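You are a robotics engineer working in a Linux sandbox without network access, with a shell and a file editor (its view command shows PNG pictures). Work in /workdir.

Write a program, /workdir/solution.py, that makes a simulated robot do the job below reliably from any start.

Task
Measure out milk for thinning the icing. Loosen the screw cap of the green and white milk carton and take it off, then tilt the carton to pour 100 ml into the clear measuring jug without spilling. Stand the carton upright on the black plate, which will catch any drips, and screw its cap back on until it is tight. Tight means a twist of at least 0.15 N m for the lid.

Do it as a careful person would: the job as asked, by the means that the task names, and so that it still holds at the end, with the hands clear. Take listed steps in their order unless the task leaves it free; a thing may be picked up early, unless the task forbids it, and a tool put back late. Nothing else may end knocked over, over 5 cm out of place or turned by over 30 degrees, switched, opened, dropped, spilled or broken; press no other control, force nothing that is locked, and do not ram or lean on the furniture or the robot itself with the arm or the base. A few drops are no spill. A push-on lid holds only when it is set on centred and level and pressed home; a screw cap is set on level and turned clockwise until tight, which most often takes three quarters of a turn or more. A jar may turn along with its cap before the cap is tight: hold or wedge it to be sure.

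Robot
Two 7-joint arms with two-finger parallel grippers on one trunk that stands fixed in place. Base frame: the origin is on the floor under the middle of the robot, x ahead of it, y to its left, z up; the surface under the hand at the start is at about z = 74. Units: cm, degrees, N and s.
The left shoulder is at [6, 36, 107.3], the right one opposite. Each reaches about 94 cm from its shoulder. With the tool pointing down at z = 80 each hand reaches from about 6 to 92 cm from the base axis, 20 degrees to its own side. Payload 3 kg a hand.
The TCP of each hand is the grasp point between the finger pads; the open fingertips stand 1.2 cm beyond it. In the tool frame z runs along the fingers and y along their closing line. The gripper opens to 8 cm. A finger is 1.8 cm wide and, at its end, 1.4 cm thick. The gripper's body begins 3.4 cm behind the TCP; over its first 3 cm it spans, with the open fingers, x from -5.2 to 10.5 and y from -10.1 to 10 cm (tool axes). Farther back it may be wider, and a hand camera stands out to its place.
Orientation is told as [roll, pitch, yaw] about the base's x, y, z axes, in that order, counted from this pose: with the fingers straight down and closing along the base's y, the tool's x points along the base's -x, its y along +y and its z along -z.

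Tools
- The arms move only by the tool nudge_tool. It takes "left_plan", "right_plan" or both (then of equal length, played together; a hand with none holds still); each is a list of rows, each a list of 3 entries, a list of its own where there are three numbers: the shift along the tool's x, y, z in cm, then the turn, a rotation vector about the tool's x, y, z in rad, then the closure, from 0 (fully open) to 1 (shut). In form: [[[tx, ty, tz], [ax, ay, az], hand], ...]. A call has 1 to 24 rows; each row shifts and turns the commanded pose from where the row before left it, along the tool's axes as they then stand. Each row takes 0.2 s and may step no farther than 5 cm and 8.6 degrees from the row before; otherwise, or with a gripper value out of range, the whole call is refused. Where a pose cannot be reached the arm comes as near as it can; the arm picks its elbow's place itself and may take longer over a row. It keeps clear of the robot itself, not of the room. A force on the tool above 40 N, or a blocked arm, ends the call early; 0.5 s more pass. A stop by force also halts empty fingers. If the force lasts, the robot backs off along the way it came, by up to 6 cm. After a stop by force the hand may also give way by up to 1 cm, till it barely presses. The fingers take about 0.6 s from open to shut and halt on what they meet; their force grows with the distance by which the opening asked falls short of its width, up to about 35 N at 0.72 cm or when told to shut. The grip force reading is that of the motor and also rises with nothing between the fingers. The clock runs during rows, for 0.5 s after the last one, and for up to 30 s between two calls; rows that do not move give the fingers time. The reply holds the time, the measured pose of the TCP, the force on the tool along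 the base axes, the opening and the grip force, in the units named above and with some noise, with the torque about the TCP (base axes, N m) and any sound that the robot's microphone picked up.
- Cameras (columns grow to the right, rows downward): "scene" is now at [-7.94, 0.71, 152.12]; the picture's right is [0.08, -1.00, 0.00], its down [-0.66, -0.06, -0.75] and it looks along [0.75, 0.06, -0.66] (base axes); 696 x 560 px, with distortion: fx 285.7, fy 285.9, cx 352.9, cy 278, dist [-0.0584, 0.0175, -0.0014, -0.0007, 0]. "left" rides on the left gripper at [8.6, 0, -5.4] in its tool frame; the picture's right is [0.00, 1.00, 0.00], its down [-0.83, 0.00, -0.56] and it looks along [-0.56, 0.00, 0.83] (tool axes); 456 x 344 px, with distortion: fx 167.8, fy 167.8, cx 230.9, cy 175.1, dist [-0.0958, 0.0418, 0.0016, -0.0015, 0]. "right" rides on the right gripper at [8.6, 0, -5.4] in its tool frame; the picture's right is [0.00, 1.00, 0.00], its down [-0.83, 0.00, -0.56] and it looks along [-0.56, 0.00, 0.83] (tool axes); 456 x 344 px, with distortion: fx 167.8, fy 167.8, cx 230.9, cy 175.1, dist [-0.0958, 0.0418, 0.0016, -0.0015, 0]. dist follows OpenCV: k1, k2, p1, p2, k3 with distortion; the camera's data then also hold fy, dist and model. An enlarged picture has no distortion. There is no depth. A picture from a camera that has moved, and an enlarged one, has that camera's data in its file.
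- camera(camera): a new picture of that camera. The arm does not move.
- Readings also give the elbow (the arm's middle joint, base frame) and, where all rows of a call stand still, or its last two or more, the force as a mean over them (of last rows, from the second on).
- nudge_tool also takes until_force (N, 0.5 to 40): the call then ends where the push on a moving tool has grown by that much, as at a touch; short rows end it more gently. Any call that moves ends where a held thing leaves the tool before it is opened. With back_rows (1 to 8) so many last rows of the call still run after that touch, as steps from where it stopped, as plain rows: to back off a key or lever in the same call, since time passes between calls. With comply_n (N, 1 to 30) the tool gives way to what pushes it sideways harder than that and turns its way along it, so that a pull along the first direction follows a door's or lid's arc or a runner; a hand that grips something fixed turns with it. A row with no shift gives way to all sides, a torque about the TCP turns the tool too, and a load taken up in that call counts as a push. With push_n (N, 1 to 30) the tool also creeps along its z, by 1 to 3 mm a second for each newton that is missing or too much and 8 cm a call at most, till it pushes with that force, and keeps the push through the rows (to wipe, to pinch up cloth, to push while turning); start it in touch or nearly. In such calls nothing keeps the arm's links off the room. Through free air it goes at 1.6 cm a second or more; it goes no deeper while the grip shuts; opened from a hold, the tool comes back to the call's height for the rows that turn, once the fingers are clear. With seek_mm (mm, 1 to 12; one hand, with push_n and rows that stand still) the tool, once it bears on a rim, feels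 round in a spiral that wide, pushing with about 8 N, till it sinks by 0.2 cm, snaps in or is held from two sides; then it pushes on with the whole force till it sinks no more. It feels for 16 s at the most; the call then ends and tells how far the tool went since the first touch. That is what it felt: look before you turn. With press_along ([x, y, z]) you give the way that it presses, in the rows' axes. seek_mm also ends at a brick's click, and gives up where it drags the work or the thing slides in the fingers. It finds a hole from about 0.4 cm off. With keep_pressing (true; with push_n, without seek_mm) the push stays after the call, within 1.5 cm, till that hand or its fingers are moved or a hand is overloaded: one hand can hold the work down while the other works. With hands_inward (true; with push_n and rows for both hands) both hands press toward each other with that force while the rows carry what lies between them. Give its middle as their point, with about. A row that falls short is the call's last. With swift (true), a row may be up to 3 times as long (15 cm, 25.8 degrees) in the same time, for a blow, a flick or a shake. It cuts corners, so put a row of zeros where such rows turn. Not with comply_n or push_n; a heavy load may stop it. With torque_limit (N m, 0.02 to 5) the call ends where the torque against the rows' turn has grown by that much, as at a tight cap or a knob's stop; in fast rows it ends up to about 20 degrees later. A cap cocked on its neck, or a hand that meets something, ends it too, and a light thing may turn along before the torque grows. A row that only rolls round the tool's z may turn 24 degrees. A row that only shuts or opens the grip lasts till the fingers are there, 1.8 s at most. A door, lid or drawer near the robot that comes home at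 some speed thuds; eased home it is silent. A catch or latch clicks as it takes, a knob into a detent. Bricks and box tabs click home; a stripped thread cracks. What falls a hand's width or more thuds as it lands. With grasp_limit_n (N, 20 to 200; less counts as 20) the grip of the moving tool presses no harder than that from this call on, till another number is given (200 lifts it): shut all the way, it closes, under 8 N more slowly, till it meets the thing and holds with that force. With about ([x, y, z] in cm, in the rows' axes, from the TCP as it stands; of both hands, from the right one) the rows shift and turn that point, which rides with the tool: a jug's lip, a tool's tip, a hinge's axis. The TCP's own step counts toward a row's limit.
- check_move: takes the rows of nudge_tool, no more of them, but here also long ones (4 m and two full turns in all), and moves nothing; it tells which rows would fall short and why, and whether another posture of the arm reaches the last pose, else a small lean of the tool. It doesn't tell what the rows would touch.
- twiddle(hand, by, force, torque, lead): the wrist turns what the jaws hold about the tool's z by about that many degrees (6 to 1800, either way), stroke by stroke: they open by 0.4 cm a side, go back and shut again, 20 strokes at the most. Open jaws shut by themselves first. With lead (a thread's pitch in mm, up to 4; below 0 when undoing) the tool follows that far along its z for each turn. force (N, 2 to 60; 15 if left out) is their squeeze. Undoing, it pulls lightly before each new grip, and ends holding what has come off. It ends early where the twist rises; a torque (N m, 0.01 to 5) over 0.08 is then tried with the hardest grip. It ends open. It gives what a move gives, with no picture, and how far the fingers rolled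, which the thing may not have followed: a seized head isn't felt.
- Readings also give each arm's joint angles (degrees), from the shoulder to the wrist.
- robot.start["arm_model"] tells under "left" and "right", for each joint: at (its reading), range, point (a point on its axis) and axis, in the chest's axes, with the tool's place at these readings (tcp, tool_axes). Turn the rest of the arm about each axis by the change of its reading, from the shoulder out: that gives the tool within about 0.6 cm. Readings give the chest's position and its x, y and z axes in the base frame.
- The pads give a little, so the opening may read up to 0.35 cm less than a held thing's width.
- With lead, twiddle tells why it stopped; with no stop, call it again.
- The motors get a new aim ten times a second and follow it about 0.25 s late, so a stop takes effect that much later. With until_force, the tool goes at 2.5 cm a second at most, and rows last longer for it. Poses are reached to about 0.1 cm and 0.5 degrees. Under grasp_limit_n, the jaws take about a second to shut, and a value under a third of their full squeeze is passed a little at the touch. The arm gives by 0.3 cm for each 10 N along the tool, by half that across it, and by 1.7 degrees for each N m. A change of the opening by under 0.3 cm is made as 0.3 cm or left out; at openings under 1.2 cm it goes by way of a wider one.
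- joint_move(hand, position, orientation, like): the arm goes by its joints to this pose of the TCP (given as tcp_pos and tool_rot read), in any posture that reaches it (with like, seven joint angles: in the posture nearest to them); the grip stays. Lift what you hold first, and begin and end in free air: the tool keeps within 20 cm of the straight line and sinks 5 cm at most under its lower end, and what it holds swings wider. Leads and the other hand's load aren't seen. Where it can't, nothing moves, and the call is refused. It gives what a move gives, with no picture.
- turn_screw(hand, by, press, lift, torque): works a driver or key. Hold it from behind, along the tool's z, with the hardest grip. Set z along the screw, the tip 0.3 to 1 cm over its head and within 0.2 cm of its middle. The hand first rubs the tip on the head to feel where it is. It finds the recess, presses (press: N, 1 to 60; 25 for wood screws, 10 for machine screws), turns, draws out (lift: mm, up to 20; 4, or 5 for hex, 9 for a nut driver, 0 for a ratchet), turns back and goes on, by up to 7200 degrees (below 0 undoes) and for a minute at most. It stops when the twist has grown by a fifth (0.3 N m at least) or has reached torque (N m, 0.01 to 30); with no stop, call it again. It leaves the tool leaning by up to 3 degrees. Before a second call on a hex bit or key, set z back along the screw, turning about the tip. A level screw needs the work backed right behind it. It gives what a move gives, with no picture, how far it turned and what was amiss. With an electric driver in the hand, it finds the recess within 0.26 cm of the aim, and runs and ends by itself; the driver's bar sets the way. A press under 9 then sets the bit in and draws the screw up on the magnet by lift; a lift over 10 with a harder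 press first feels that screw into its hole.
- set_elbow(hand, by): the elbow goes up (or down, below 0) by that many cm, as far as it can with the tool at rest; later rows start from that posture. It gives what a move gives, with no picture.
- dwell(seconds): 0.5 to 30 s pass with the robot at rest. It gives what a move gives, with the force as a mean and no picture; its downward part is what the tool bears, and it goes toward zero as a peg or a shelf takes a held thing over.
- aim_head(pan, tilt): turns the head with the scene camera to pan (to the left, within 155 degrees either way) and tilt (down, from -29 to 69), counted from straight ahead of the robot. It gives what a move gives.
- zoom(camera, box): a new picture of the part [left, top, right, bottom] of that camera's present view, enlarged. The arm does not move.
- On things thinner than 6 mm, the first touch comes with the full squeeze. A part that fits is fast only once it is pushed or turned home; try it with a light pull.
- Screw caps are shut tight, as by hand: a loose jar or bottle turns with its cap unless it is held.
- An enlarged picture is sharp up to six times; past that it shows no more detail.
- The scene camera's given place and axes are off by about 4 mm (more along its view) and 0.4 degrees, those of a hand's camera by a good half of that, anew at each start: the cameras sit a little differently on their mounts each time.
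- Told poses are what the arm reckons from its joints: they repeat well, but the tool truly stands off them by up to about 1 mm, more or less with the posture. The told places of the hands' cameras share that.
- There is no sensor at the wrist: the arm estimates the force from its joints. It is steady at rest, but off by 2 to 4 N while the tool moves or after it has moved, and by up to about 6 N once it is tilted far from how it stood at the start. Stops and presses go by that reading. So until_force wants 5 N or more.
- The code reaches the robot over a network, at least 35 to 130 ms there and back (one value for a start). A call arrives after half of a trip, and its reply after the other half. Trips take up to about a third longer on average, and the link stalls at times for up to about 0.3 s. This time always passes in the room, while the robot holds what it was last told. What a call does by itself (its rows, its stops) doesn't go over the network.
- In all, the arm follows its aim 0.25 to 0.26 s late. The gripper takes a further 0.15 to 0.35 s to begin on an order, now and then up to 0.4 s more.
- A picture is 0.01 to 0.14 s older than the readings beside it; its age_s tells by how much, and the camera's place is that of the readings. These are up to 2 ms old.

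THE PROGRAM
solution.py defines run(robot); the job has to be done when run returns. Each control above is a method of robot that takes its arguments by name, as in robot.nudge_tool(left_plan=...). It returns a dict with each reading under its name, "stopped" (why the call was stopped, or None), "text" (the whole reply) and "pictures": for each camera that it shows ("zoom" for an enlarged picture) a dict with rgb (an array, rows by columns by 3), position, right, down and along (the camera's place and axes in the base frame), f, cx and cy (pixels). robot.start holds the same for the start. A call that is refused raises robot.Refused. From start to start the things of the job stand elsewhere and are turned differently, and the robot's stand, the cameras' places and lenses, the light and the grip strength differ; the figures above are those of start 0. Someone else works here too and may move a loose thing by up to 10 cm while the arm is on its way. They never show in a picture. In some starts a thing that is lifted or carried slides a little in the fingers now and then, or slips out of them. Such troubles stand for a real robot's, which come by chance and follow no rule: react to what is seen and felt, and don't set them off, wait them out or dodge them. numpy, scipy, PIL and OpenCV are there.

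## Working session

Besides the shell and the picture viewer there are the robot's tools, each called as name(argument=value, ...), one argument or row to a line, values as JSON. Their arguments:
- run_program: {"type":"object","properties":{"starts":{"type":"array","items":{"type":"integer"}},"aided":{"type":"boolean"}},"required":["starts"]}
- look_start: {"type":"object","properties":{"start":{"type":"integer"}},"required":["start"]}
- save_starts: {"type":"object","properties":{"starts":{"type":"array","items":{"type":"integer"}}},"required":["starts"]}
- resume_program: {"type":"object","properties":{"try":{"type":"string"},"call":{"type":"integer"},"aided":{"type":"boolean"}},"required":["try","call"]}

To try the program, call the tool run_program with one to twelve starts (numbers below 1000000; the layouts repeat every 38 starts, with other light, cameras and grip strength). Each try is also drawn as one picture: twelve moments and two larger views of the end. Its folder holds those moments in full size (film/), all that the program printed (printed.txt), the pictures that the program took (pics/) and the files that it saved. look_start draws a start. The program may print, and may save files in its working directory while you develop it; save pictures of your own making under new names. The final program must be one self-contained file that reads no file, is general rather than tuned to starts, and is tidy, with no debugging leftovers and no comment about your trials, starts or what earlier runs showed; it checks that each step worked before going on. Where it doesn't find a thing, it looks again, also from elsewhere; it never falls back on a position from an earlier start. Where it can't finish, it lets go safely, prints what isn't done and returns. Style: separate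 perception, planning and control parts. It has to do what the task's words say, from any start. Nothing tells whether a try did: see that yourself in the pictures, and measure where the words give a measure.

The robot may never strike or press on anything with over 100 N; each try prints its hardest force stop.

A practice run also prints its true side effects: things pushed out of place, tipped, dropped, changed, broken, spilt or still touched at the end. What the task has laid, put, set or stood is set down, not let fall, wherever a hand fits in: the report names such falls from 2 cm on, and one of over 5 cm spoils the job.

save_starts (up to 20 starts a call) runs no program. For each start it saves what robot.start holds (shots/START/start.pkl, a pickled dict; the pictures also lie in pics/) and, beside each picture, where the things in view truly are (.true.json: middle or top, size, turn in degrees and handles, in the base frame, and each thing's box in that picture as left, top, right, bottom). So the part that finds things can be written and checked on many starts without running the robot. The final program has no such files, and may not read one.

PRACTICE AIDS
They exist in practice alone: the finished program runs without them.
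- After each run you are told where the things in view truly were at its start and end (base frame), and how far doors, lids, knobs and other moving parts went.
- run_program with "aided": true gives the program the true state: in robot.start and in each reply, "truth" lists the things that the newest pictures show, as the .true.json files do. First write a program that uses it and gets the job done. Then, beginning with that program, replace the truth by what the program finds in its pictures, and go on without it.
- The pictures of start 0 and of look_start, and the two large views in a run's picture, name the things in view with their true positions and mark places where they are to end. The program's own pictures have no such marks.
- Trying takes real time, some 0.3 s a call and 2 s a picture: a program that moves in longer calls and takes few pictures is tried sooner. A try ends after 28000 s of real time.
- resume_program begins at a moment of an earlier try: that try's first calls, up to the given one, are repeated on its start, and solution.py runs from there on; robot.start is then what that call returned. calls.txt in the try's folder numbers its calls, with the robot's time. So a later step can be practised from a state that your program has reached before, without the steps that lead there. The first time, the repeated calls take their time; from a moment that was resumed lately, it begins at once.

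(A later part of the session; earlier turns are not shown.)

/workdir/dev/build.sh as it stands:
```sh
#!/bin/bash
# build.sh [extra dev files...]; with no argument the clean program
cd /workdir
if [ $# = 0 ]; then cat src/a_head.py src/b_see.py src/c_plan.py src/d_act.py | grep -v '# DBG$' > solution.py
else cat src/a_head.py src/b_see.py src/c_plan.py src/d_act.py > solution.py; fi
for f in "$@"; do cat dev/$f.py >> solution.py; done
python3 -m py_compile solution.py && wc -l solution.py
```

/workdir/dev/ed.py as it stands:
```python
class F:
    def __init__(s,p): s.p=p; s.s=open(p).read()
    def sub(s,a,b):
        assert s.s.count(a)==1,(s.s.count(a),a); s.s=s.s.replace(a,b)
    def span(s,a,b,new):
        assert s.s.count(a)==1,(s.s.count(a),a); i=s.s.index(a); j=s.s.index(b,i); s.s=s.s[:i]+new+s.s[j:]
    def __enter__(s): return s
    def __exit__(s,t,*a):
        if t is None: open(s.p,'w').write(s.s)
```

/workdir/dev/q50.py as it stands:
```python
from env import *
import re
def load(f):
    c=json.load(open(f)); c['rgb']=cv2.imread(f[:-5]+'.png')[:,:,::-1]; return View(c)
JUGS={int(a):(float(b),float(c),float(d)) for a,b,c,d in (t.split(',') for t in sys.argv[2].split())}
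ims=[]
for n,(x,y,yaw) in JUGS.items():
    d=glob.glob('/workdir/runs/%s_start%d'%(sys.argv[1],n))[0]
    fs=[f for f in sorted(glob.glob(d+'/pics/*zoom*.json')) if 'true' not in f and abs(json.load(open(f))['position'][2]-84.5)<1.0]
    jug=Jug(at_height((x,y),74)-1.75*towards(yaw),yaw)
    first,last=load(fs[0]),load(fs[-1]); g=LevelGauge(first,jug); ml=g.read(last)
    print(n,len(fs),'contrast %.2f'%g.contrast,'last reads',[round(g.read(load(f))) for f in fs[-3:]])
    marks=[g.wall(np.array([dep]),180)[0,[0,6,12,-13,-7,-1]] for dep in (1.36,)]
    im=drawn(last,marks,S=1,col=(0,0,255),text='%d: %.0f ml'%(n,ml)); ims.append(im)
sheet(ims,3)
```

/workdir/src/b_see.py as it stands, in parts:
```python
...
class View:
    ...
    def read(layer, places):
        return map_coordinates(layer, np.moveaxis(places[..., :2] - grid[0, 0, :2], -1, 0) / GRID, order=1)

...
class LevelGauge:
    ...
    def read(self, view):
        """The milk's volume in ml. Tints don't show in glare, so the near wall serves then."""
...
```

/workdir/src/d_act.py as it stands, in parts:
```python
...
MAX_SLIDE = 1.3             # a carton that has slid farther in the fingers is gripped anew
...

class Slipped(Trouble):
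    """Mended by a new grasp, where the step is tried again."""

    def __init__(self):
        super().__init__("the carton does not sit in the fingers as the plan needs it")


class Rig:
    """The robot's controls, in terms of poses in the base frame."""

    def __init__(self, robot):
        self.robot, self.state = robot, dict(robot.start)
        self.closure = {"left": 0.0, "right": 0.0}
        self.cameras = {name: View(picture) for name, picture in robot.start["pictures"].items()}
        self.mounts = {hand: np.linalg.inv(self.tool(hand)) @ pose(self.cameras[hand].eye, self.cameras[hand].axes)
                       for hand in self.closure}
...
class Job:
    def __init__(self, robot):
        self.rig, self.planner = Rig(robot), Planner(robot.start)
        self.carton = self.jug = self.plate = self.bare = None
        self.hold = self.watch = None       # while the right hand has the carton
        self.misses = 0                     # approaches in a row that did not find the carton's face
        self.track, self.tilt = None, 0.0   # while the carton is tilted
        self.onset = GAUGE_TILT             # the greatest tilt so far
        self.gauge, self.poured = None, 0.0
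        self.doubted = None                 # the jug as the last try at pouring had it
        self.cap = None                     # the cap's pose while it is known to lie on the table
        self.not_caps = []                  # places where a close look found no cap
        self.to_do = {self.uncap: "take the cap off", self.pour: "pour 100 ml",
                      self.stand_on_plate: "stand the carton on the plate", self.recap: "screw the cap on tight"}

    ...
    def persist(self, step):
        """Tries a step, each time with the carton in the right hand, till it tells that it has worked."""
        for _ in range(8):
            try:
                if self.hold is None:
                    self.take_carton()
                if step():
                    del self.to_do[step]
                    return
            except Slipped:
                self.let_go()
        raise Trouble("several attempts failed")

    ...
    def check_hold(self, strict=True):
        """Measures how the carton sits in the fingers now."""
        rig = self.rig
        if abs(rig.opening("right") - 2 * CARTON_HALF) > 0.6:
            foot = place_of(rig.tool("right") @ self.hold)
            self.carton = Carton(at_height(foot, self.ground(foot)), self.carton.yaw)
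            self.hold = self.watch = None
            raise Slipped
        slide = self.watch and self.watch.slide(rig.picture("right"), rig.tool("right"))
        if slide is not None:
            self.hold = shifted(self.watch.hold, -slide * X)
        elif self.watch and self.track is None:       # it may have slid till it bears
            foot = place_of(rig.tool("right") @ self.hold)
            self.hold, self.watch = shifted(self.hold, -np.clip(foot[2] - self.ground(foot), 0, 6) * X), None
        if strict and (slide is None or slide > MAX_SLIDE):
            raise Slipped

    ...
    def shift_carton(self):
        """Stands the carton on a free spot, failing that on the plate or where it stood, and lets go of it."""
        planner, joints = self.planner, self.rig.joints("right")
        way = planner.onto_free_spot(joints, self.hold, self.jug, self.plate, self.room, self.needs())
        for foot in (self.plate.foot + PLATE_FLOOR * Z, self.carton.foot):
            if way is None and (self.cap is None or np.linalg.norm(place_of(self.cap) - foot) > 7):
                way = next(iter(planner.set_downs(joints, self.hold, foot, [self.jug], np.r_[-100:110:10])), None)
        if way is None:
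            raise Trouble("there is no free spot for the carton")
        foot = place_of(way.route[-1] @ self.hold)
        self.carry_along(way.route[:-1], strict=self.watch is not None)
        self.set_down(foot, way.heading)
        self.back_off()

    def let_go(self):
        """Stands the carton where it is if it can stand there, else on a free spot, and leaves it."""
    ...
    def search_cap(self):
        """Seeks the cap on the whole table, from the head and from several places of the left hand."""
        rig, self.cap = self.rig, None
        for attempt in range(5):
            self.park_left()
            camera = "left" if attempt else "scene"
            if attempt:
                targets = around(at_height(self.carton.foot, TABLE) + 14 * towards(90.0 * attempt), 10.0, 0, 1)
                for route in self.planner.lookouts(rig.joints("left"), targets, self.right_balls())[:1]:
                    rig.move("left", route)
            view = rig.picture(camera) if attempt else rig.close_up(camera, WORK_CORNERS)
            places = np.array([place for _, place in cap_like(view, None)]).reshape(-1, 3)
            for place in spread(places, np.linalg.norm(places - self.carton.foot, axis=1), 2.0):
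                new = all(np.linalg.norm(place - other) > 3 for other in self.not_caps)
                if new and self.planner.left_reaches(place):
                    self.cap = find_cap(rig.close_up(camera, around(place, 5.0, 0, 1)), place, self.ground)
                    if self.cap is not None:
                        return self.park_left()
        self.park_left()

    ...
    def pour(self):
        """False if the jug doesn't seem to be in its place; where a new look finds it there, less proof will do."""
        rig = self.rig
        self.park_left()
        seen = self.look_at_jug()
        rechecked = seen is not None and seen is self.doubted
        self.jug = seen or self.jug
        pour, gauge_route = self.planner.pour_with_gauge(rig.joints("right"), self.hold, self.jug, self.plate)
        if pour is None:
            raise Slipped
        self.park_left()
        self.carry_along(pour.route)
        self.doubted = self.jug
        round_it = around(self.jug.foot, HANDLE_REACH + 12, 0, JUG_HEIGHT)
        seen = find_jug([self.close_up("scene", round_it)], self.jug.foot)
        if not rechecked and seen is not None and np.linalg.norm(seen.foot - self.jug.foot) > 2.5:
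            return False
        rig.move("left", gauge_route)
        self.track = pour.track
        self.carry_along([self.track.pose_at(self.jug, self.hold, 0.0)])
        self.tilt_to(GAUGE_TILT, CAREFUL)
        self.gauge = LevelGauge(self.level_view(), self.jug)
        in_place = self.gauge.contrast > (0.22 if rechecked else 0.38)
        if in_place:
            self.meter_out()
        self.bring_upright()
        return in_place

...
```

View /workdir/tmp/m1.png

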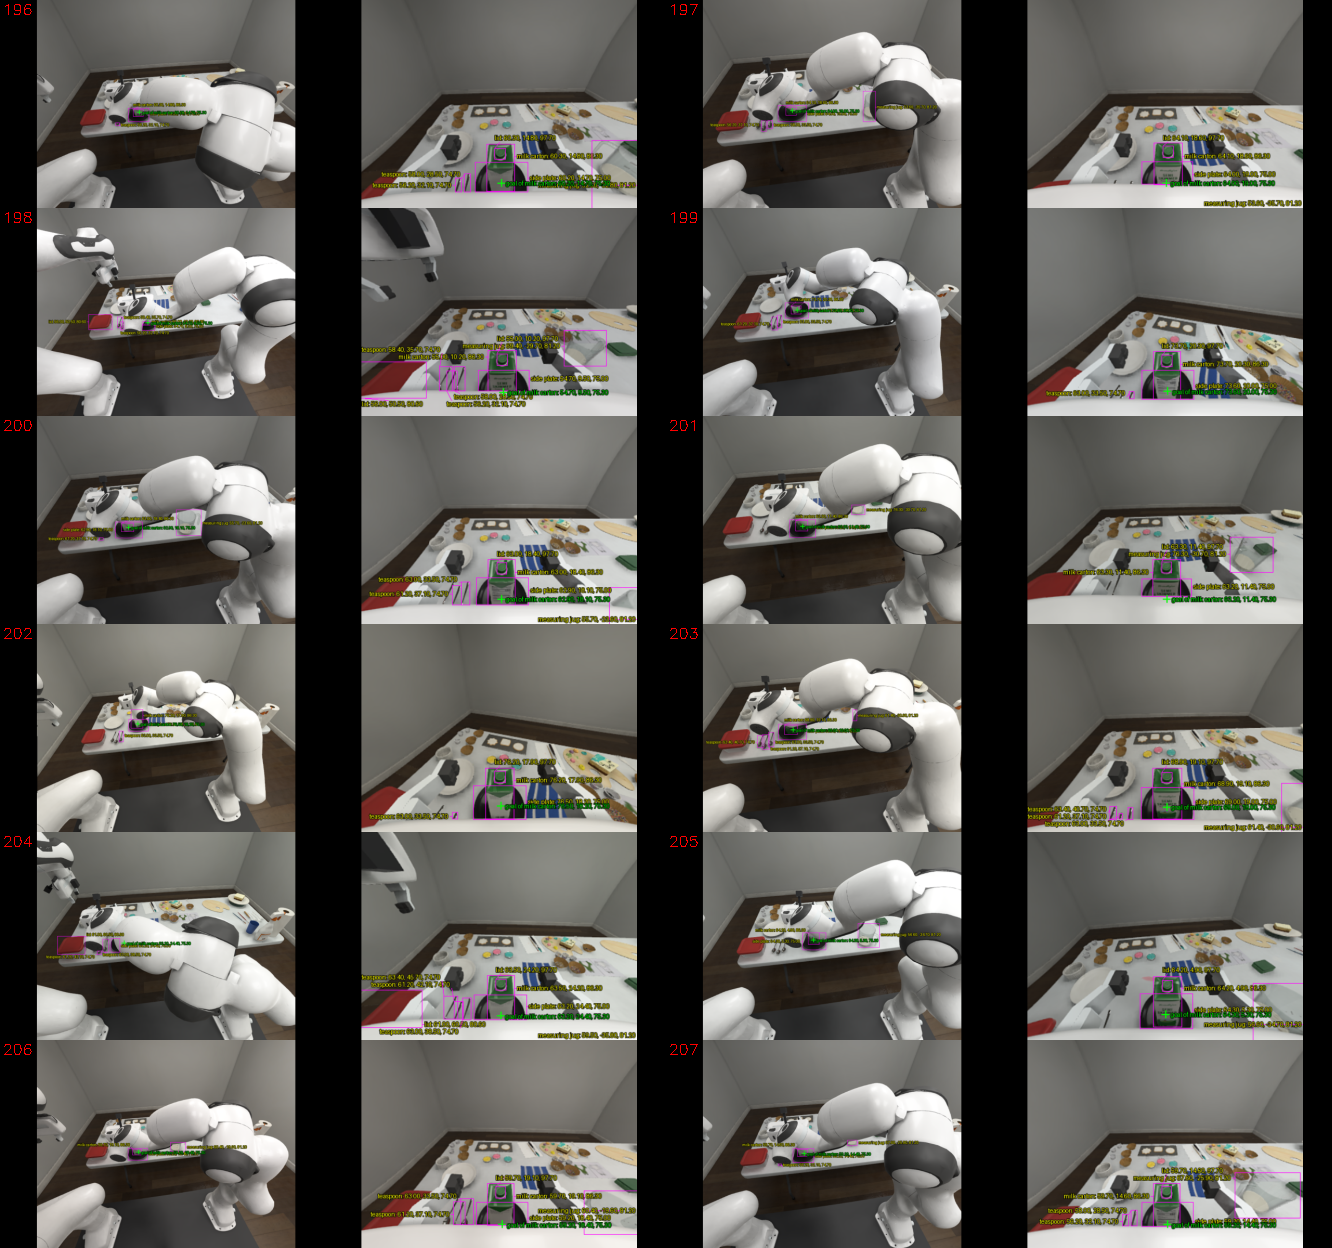

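```bash
cd /workdir/dev; cat > e.py <<'EOF'
from ed import F
with F('/workdir/src/d_act.py') as f:
    f.span('class Slipped(Trouble):','class Rig:','''class BadHold(Trouble):
    """The carton doesn't sit in the fingers as the plan needs it; a new grasp mends that."""


''')
    f.sub("""            except Slipped:
                self.let_go()""","""            except BadHold as trouble:
                print(f"Gripping anew: {trouble}")
                self.let_go()""")
    f.sub("""            self.hold = self.watch = None
            raise Slipped""","""            self.hold = self.watch = None
            raise BadHold("the carton has left the fingers")""")
    f.sub("""slide > MAX_SLIDE):
            raise Slipped""","""slide > MAX_SLIDE):
            raise BadHold("the carton has slid in the fingers")""")
    f.sub("""        except Slipped:
            pass""","""        except BadHold:
            pass""")
    f.sub("""        if pour is None:
            raise Slipped""","""        if pour is None:
            raise BadHold("there is no way to pour with this grasp")""")
    f.sub("""        if way is None:
            raise Slipped""","""        if way is None:
            raise BadHold("there is no way to the plate with this grasp")""")
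    f.sub("""        rig, self.cap = self.rig, None
        for attempt in range(5):""","""        print("Seeking the cap: it isn't where it should be")
        rig, self.cap = self.rig, None
        for attempt in range(5):""")
EOF
python3 e.py; cd ..; python3 - <<'EOF'
p='/workdir/src/b_see.py'; s=open(p).read().rstrip('\n')+'\n\n\n'; open(p,'w').write(s)
EOF
dev/build.sh; grep -n "Slipped" solution.py dev/dbg.py dev/faults.py; grep -n "BadHold" solution.py; diff dev/final_030.py solution.py | grep -c '^[<>]'; awk 'length>120' solution.py; grep -n " $" solution.py | head -3; python3 - <<'EOF'
import re,ast,builtins,symtable
s=open('/workdir/solution.py').read()
print('3+ blank lines:',len(re.findall(r'\n\n\n\n',s)))
top=symtable.symtable(s,'s','exec'); known={x.get_name() for x in top.get_symbols() if x.is_assigned() or x.is_imported() or x.is_namespace()}|set(dir(builtins))
def walk(t):
    for x in t.get_symbols():
        if x.is_global() and x.is_referenced() and x.get_name() not in known: print('undefined',x.get_name(),t.get_name())
    for c in t.get_children(): walk(c)
walk(top)
EOF
grep -n -i "trial\|start [0-9]\|run [0-9]\|todo\|debug" solution.py; cp solution.py dev/final_031.py
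```

```text
2076 solution.py
1285:class BadHold(Trouble):
1451:            except BadHold as trouble:
1666:            raise BadHold("the carton has left the fingers")
1674:            raise BadHold("the carton has slid in the fingers")
1728:        except BadHold:
1943:            raise BadHold("there is no way to pour with this grasp")
2032:            raise BadHold("there is no way to the plate with this grasp")
23
3+ blank lines: 0
```

run_program(
  starts=[208,209,210,211,212,213,214,215,216,217,218,219],
)

```text
start 208: the program ran to its end; ended at 452 s after 296 calls; force stops 0; side effects: none; picture: runs/031_start208/film.png
truly, at the start (base frame, cm): milk carton middle [72.0, -17.7, 85.6], turned 46.0 degrees; measuring jug middle [67.8, -35.2, 81.2], turned -83.0 degrees; side plate middle [55.4, 15.8, 75.0], turned -175.0 degrees; lid middle [72.0, -17.7, 97.1], turned 46.0 degrees; teaspoon middle [58.0, 33.5, 74.7], turned -180.0 degrees; teaspoon middle [56.2, 37.1, 74.7], turned 178.0 degrees
truly, at the end (base frame, cm): milk carton middle [55.7, 15.7, 86.3], turned 92.0 degrees; measuring jug middle [67.8, -35.2, 81.2], turned -83.0 degrees; side plate middle [55.4, 15.8, 75.0], turned -175.0 degrees; lid middle [55.7, 15.7, 97.7], turned -67.0 degrees; teaspoon middle [58.0, 33.5, 74.7], turned -180.0 degrees; lid middle [56.0, 55.5, 80.6], turned 90.0 degrees; teaspoon middle [56.2, 37.1, 74.7], turned 178.0 degrees; teaspoon middle [58.4, 40.7, 74.7], turned 176.0 degrees

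start 209: the program ran to its end; ended at 408 s after 251 calls; force stops 0; side effects: none; picture: runs/031_start209/film.png
truly, at the start (base frame, cm): milk carton middle [66.3, -6.5, 85.6], turned -173.0 degrees; measuring jug middle [67.3, -31.6, 81.2], turned 68.0 degrees; side plate middle [69.0, 14.0, 75.0], turned 90.0 degrees; lid middle [66.3, -6.5, 97.1], turned -173.0 degrees
truly, at the end (base frame, cm): milk carton middle [69.1, 13.7, 86.3], turned 174.0 degrees; measuring jug middle [67.3, -31.6, 81.2], turned 68.0 degrees; side plate middle [69.1, 14.0, 75.0], turned 90.0 degrees; lid middle [69.1, 13.7, 97.7], turned 163.0 degrees; teaspoon middle [63.0, 28.5, 74.7], turned -180.0 degrees; teaspoon middle [61.2, 32.1, 74.7], turned 178.0 degrees; teaspoon middle [63.4, 35.7, 74.7], turned 176.0 degrees

start 210: the program ran to its end; ended at 470 s after 293 calls; force stops 0; side effects: none; picture: runs/031_start210/film.png
truly, at the start (base frame, cm): milk carton middle [62.6, -6.4, 85.6], turned 5.0 degrees; measuring jug middle [57.5, -39.6, 81.2], turned -172.0 degrees; side plate middle [60.8, 16.2, 75.0], turned 164.0 degrees; lid middle [62.6, -6.4, 97.1], turned 5.0 degrees
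truly, at the end (base frame, cm): milk carton middle [61.6, 16.0, 86.3], turned -2.0 degrees; measuring jug middle [57.5, -39.6, 81.2], turned -172.0 degrees; side plate middle [60.9, 16.2, 75.0], turned 164.0 degrees; lid middle [61.6, 16.0, 97.7], turned -141.0 degrees; teaspoon middle [63.0, 33.5, 74.7], turned -180.0 degrees

start 211: the program ran to its end; ended at 431 s after 291 calls; force stops 0; side effects: none; picture: runs/031_start211/film.png
truly, at the start (base frame, cm): milk carton middle [50.4, -2.8, 85.6], turned -143.0 degrees; measuring jug middle [66.1, -27.8, 81.2], turned -179.0 degrees; side plate middle [54.0, 18.9, 75.0], turned 10.0 degrees; lid middle [50.4, -2.8, 97.1], turned -143.0 degrees; teaspoon middle [58.0, 33.5, 74.7], turned -180.0 degrees; teaspoon middle [56.2, 37.1, 74.7], turned 178.0 degrees; teaspoon middle [58.4, 40.7, 74.7], turned 176.0 degrees
truly, at the end (base frame, cm): milk carton middle [54.9, 19.0, 86.3], turned -85.0 degrees; measuring jug middle [66.1, -27.8, 81.2], turned -179.0 degrees; side plate middle [54.0, 18.9, 75.0], turned 9.0 degrees; lid middle [54.9, 19.0, 97.7], turned -131.0 degrees; lid middle [56.0, 55.5, 80.6], turned 90.0 degrees; teaspoon middle [56.2, 37.1, 74.7], turned 178.0 degrees; teaspoon middle [58.0, 33.5, 74.7], turned -180.0 degrees; teaspoon middle [58.4, 40.7, 74.7], turned 176.0 degrees

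start 212: the program ran to its end; ended at 436 s after 282 calls; force stops 0; side effects: none; picture: runs/031_start212/film.png
truly, at the start (base frame, cm): milk carton middle [70.1, 5.7, 85.6], turned -3.0 degrees; measuring jug middle [57.5, -33.0, 81.2], turned 168.0 degrees; side plate middle [65.3, 24.4, 75.0], turned -90.0 degrees; lid middle [70.1, 5.7, 97.1], turned -4.0 degrees
truly, at the end (base frame, cm): milk carton middle [69.6, 27.6, 86.3], turned 29.0 degrees; measuring jug middle [57.5, -33.0, 81.2], turned 168.0 degrees; side plate middle [70.0, 28.1, 75.0], turned -91.0 degrees; lid middle [69.6, 27.6, 97.7], turned -23.0 degrees; teaspoon middle [63.0, 38.5, 74.7], turned -180.0 degrees; teaspoon middle [61.2, 42.1, 74.7], turned 178.0 degrees

start 213: the program ran to its end; ended at 480 s after 307 calls; force stops 0; side effects: none; picture: runs/031_start213/film.png
truly, at the start (base frame, cm): milk carton middle [63.8, -9.2, 85.6], turned 1.0 degrees; measuring jug middle [68.1, -32.1, 81.2], turned -16.0 degrees; side plate middle [72.0, 20.2, 75.0], turned -178.0 degrees; lid middle [63.8, -9.2, 97.1], turned 1.0 degrees
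truly, at the end (base frame, cm): milk carton middle [76.4, 20.8, 86.3], turned 23.0 degrees; measuring jug middle [68.1, -32.1, 81.2], turned -16.0 degrees; side plate middle [78.8, 22.3, 75.0], turned -177.0 degrees; lid middle [76.4, 20.8, 97.7], turned -13.0 degrees; teaspoon middle [68.0, 33.5, 74.7], turned -180.0 degrees; teaspoon middle [66.2, 37.1, 74.7], turned 178.0 degrees
Gripping anew: there is no way to the plate with this grasp

start 214: the program ran to its end; ended at 397 s after 259 calls; force stops 0; side effects: none; picture: runs/031_start214/film.png
truly, at the start (base frame, cm): milk carton middle [54.4, 4.9, 85.6], turned 76.0 degrees; measuring jug middle [62.2, -28.7, 81.2], turned -5.0 degrees; side plate middle [64.0, 24.0, 75.0], turned 90.0 degrees; lid middle [54.4, 4.9, 97.1], turned 76.0 degrees
truly, at the end (base frame, cm): milk carton middle [64.2, 23.7, 86.3], turned 92.0 degrees; measuring jug middle [62.2, -28.7, 81.2], turned -5.0 degrees; side plate middle [64.0, 24.0, 75.0], turned 90.0 degrees; lid middle [64.2, 23.7, 97.7], turned -2.0 degrees; teaspoon middle [58.0, 38.5, 74.7], turned -180.0 degrees; teaspoon middle [56.2, 42.1, 74.7], turned 178.0 degrees

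start 215: the program ran to its end; ended at 355 s after 235 calls; force stops 0; side effects: none; picture: runs/031_start215/film.png
truly, at the start (base frame, cm): milk carton middle [70.5, 13.9, 85.6], turned 99.0 degrees; measuring jug middle [50.9, -28.8, 81.2], turned 83.0 degrees; side plate middle [52.3, 10.8, 75.0], turned 178.0 degrees; lid middle [70.5, 13.9, 97.1], turned 99.0 degrees; teaspoon middle [58.0, 28.5, 74.7], turned -180.0 degrees
truly, at the end (base frame, cm): milk carton middle [52.9, 10.8, 86.3], turned 89.0 degrees; measuring jug middle [50.9, -28.8, 81.2], turned 83.0 degrees; side plate middle [52.3, 10.8, 75.0], turned 178.0 degrees; lid middle [52.9, 10.8, 97.7], turned 104.0 degrees; teaspoon middle [58.0, 28.5, 74.7], turned -180.0 degrees; teaspoon middle [56.2, 32.1, 74.7], turned 178.0 degrees

start 216: the program ran to its end; ended at 364 s after 237 calls; force stops 0; side effects: none; picture: runs/031_start216/film.png
truly, at the start (base frame, cm): milk carton middle [52.9, 8.4, 85.6], turned 145.0 degrees; measuring jug middle [62.4, -18.2, 81.2], turned -86.0 degrees; side plate middle [69.0, 19.0, 75.0], turned 90.0 degrees; lid middle [52.9, 8.4, 97.1], turned 145.0 degrees
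truly, at the end (base frame, cm): milk carton middle [69.0, 18.9, 86.3], turned 177.0 degrees; measuring jug middle [62.4, -18.2, 81.2], turned -86.0 degrees; side plate middle [69.0, 19.0, 75.0], turned 90.0 degrees; lid middle [69.0, 18.9, 97.7], turned 144.0 degrees; teaspoon middle [63.0, 33.5, 74.7], turned -180.0 degrees; teaspoon middle [61.2, 37.1, 74.7], turned 178.0 degrees; teaspoon middle [63.4, 40.7, 74.7], turned 176.0 degrees

start 217: the program ran to its end; ended at 355 s after 228 calls; force stops 0; side effects: none; picture: runs/031_start217/film.png
truly, at the start (base frame, cm): milk carton middle [63.2, 1.1, 85.6], turned 133.0 degrees; measuring jug middle [72.9, -24.9, 81.2], turned 17.0 degrees; side plate middle [67.5, 21.5, 75.0], turned -84.0 degrees; lid middle [63.2, 1.1, 97.1], turned 133.0 degrees; teaspoon middle [68.0, 38.5, 74.7], turned -180.0 degrees; teaspoon middle [66.2, 42.1, 74.7], turned 178.0 degrees
truly, at the end (base frame, cm): milk carton middle [67.3, 21.6, 86.3], turned 179.0 degrees; measuring jug middle [72.9, -24.9, 81.2], turned 17.0 degrees; side plate middle [67.5, 21.5, 75.0], turned -84.0 degrees; lid middle [67.3, 21.6, 97.7], turned 112.0 degrees; teaspoon middle [68.0, 38.5, 74.7], turned -180.0 degrees; teaspoon middle [66.2, 42.1, 74.7], turned 178.0 degrees

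start 218: the program ran to its end; ended at 394 s after 271 calls; force stops 0; side effects: none; picture: runs/031_start218/film.png
truly, at the start (base frame, cm): milk carton middle [51.0, -5.7, 85.6], turned 23.0 degrees; measuring jug middle [61.9, -31.1, 81.2], turned 169.0 degrees; side plate middle [58.9, 17.0, 75.0], turned -1.0 degrees; lid middle [51.0, -5.7, 97.1], turned 23.0 degrees
truly, at the end (base frame, cm): milk carton middle [58.8, 16.8, 86.3], turned 91.0 degrees; measuring jug middle [61.9, -31.1, 81.2], turned 169.0 degrees; side plate middle [58.9, 17.0, 75.0], turned -1.0 degrees; lid middle [58.8, 16.8, 97.7], turned -55.0 degrees; lid middle [56.0, 55.5, 80.6], turned 90.0 degrees; teaspoon middle [58.0, 33.5, 74.7], turned -180.0 degrees; teaspoon middle [56.2, 37.1, 74.7], turned 178.0 degrees; teaspoon middle [58.4, 40.7, 74.7], turned 176.0 degrees

start 219: the program ran to its end; ended at 398 s after 264 calls; force stops 0; side effects: none; picture: runs/031_start219/film.png
truly, at the start (base frame, cm): milk carton middle [62.8, -5.4, 85.6], turned -177.0 degrees; measuring jug middle [64.0, -46.8, 81.2], turned -28.0 degrees; side plate middle [74.0, 19.0, 75.0], turned 90.0 degrees; lid middle [62.8, -5.4, 97.1], turned -178.0 degrees
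truly, at the end (base frame, cm): milk carton middle [73.8, 19.3, 86.3], turned -177.0 degrees; measuring jug middle [64.0, -46.8, 81.2], turned -28.0 degrees; side plate middle [74.0, 19.0, 75.0], turned 90.0 degrees; lid middle [73.8, 19.3, 97.7], turned 164.0 degrees; teaspoon middle [68.0, 33.5, 74.7], turned -180.0 degrees; teaspoon middle [66.2, 37.1, 74.7], turned 178.0 degrees
```

```bash
cd /workdir/dev; cmp ../solution.py final_031.py && cmp ../solution.py ../runs/031_start219/solution.py && echo same-as-run; grep -H . ../runs/031_*/printed.txt; python3 q50.py 031 "208,67.8,-35.2,-83 209,67.3,-31.6,68 210,57.5,-39.6,-172 211,66.1,-27.8,-179 212,57.5,-33.0,168 213,68.1,-32.1,-16 214,62.2,-28.7,-5 215,50.9,-28.8,83 216,62.4,-18.2,-86 217,72.9,-24.9,17 218,61.9,-31.1,169 219,64.0,-46.8,-28"; python3 - <<'EOF'
import cv2,glob,numpy as np
ims=[]
for d in sorted(glob.glob('/workdir/runs/031_start*')):
    f=cv2.imread(d+'/film.png'); im=cv2.resize(f[600:,690:1230],None,fx=.7,fy=.7,interpolation=cv2.INTER_AREA)
    cv2.putText(im,d[-3:],(2,14),0,.5,(0,0,255),1); ims.append(im)
cv2.imwrite('/workdir/tmp/m2.png',np.vstack([np.hstack(ims[i:i+4]) for i in range(0,12,4)]))
cv2.imwrite('/workdir/tmp/m3.png',np.vstack([cv2.imread('/workdir/runs/031_start%d/film.png'%n)[:600] for n in (212,213)]))
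EOF
```

```text
same-as-run
../runs/031_start213/printed.txt:Gripping anew: there is no way to the plate with this grasp
208 45 contrast 0.50 last reads [92, 92, 100]
209 45 contrast 0.68 last reads [89, 95, 94]
210 52 contrast 0.63 last reads [86, 95, 100]
211 62 contrast 0.62 last reads [92, 94, 101]
212 53 contrast 0.58 last reads [94, 101, 100]
213 55 contrast 0.51 last reads [91, 97, 95]
214 51 contrast 0.41 last reads [89, 91, 98]
215 48 contrast 0.54 last reads [86, 92, 98]
216 43 contrast 0.59 last reads [91, 97, 95]
217 39 contrast 0.55 last reads [89, 94, 100]
218 57 contrast 0.49 last reads [91, 92, 98]
219 52 contrast 0.59 last reads [91, 94, 98]
```

View /workdir/tmp/m1.png

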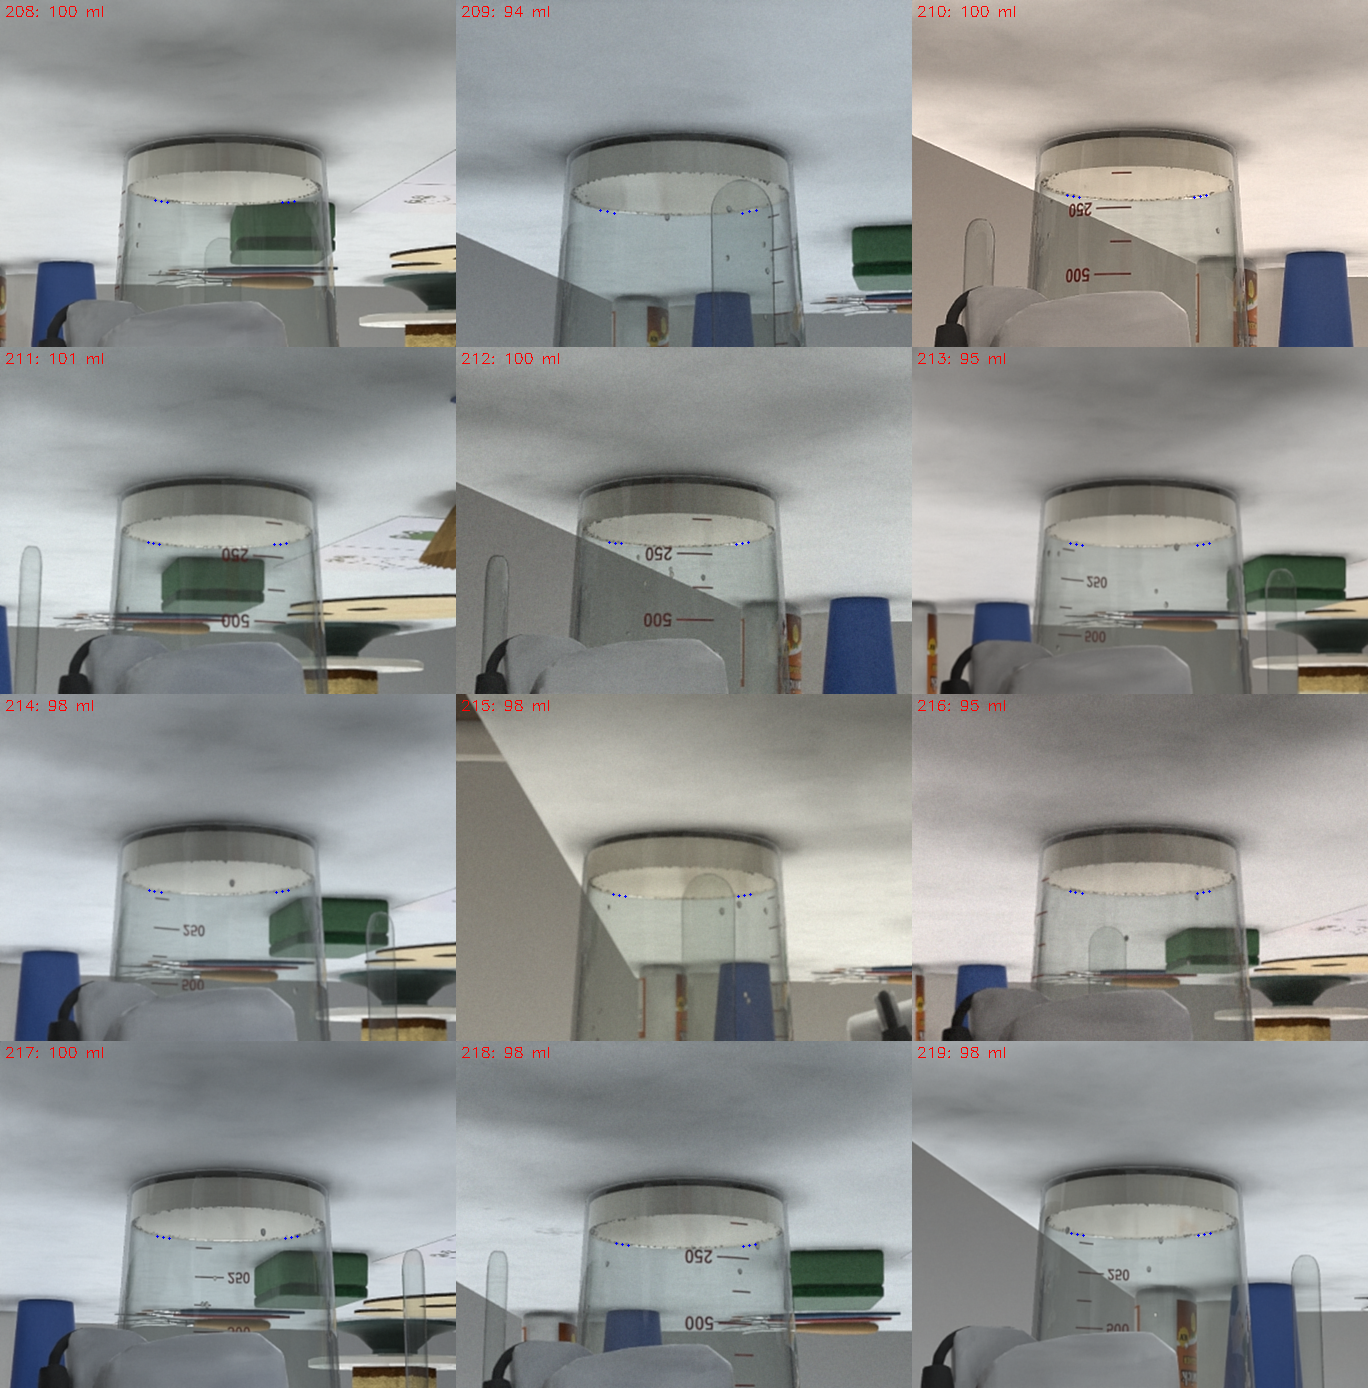

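View /workdir/tmp/m2.png

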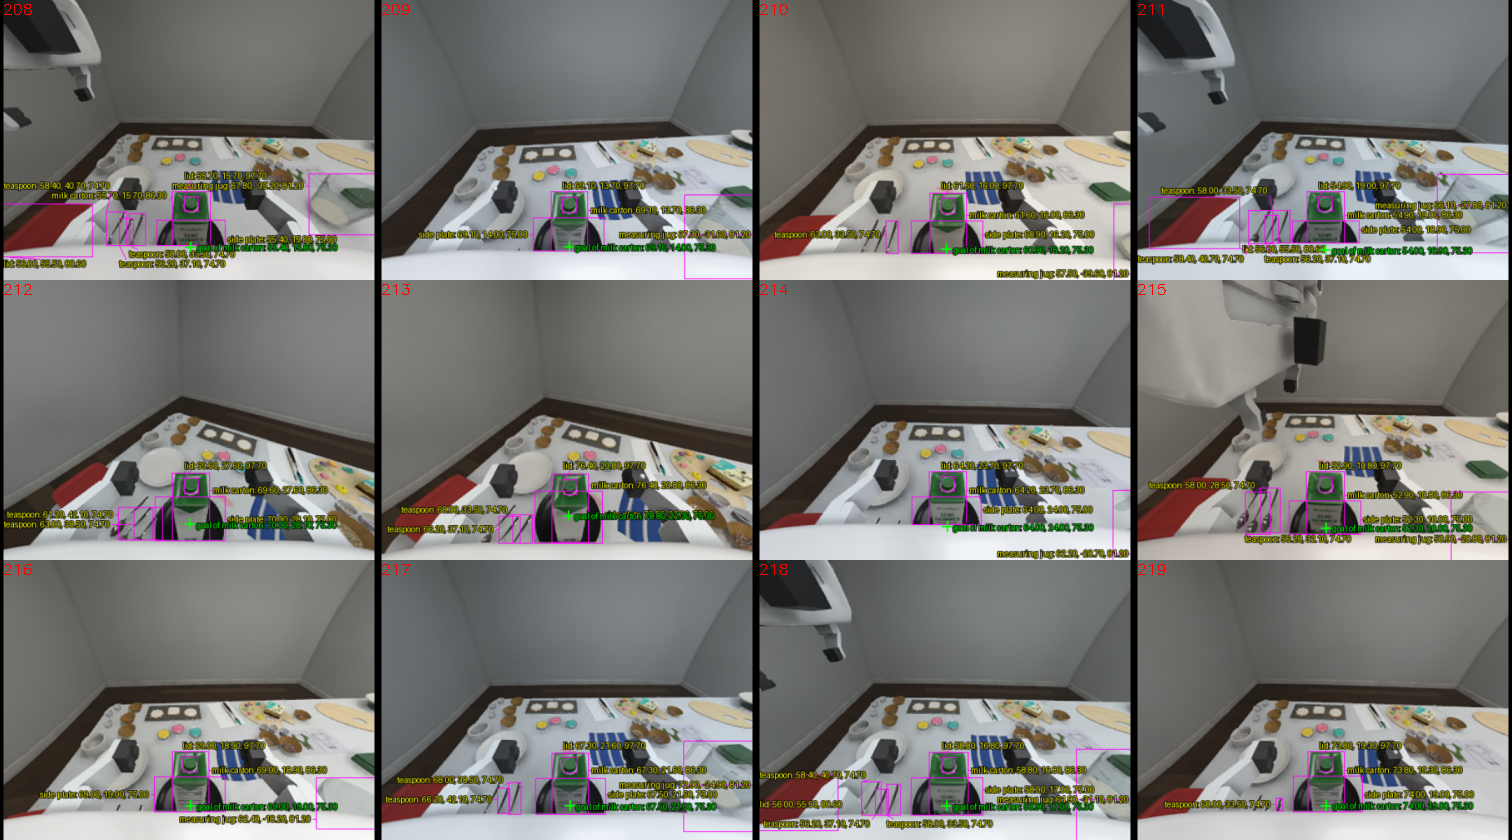

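View /workdir/tmp/m3.png

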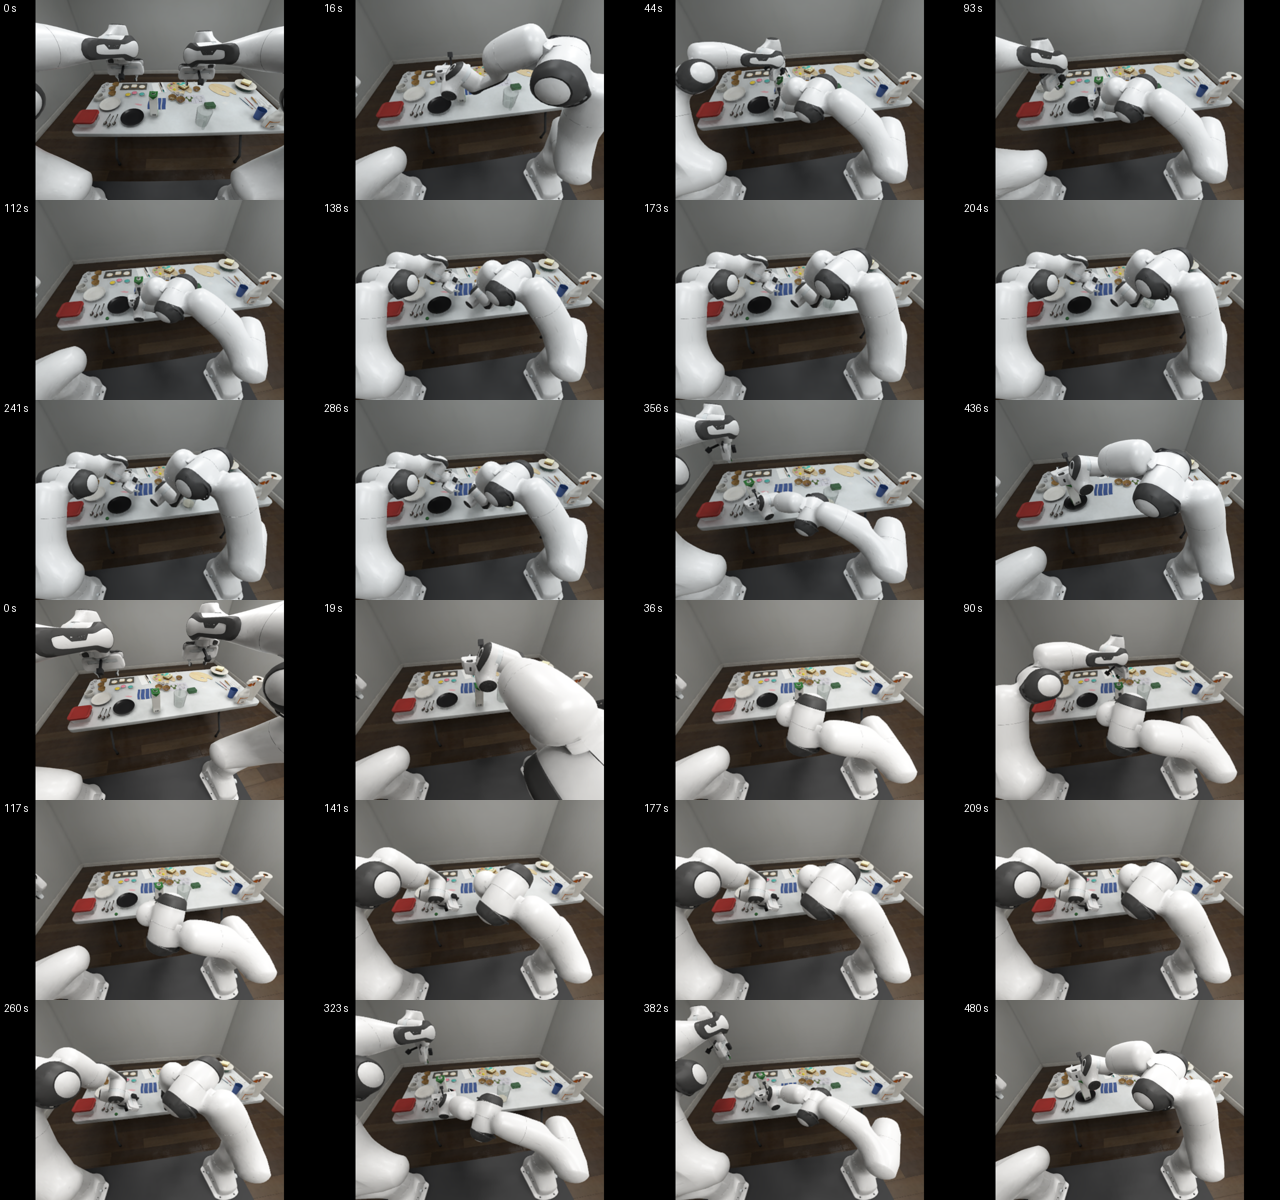

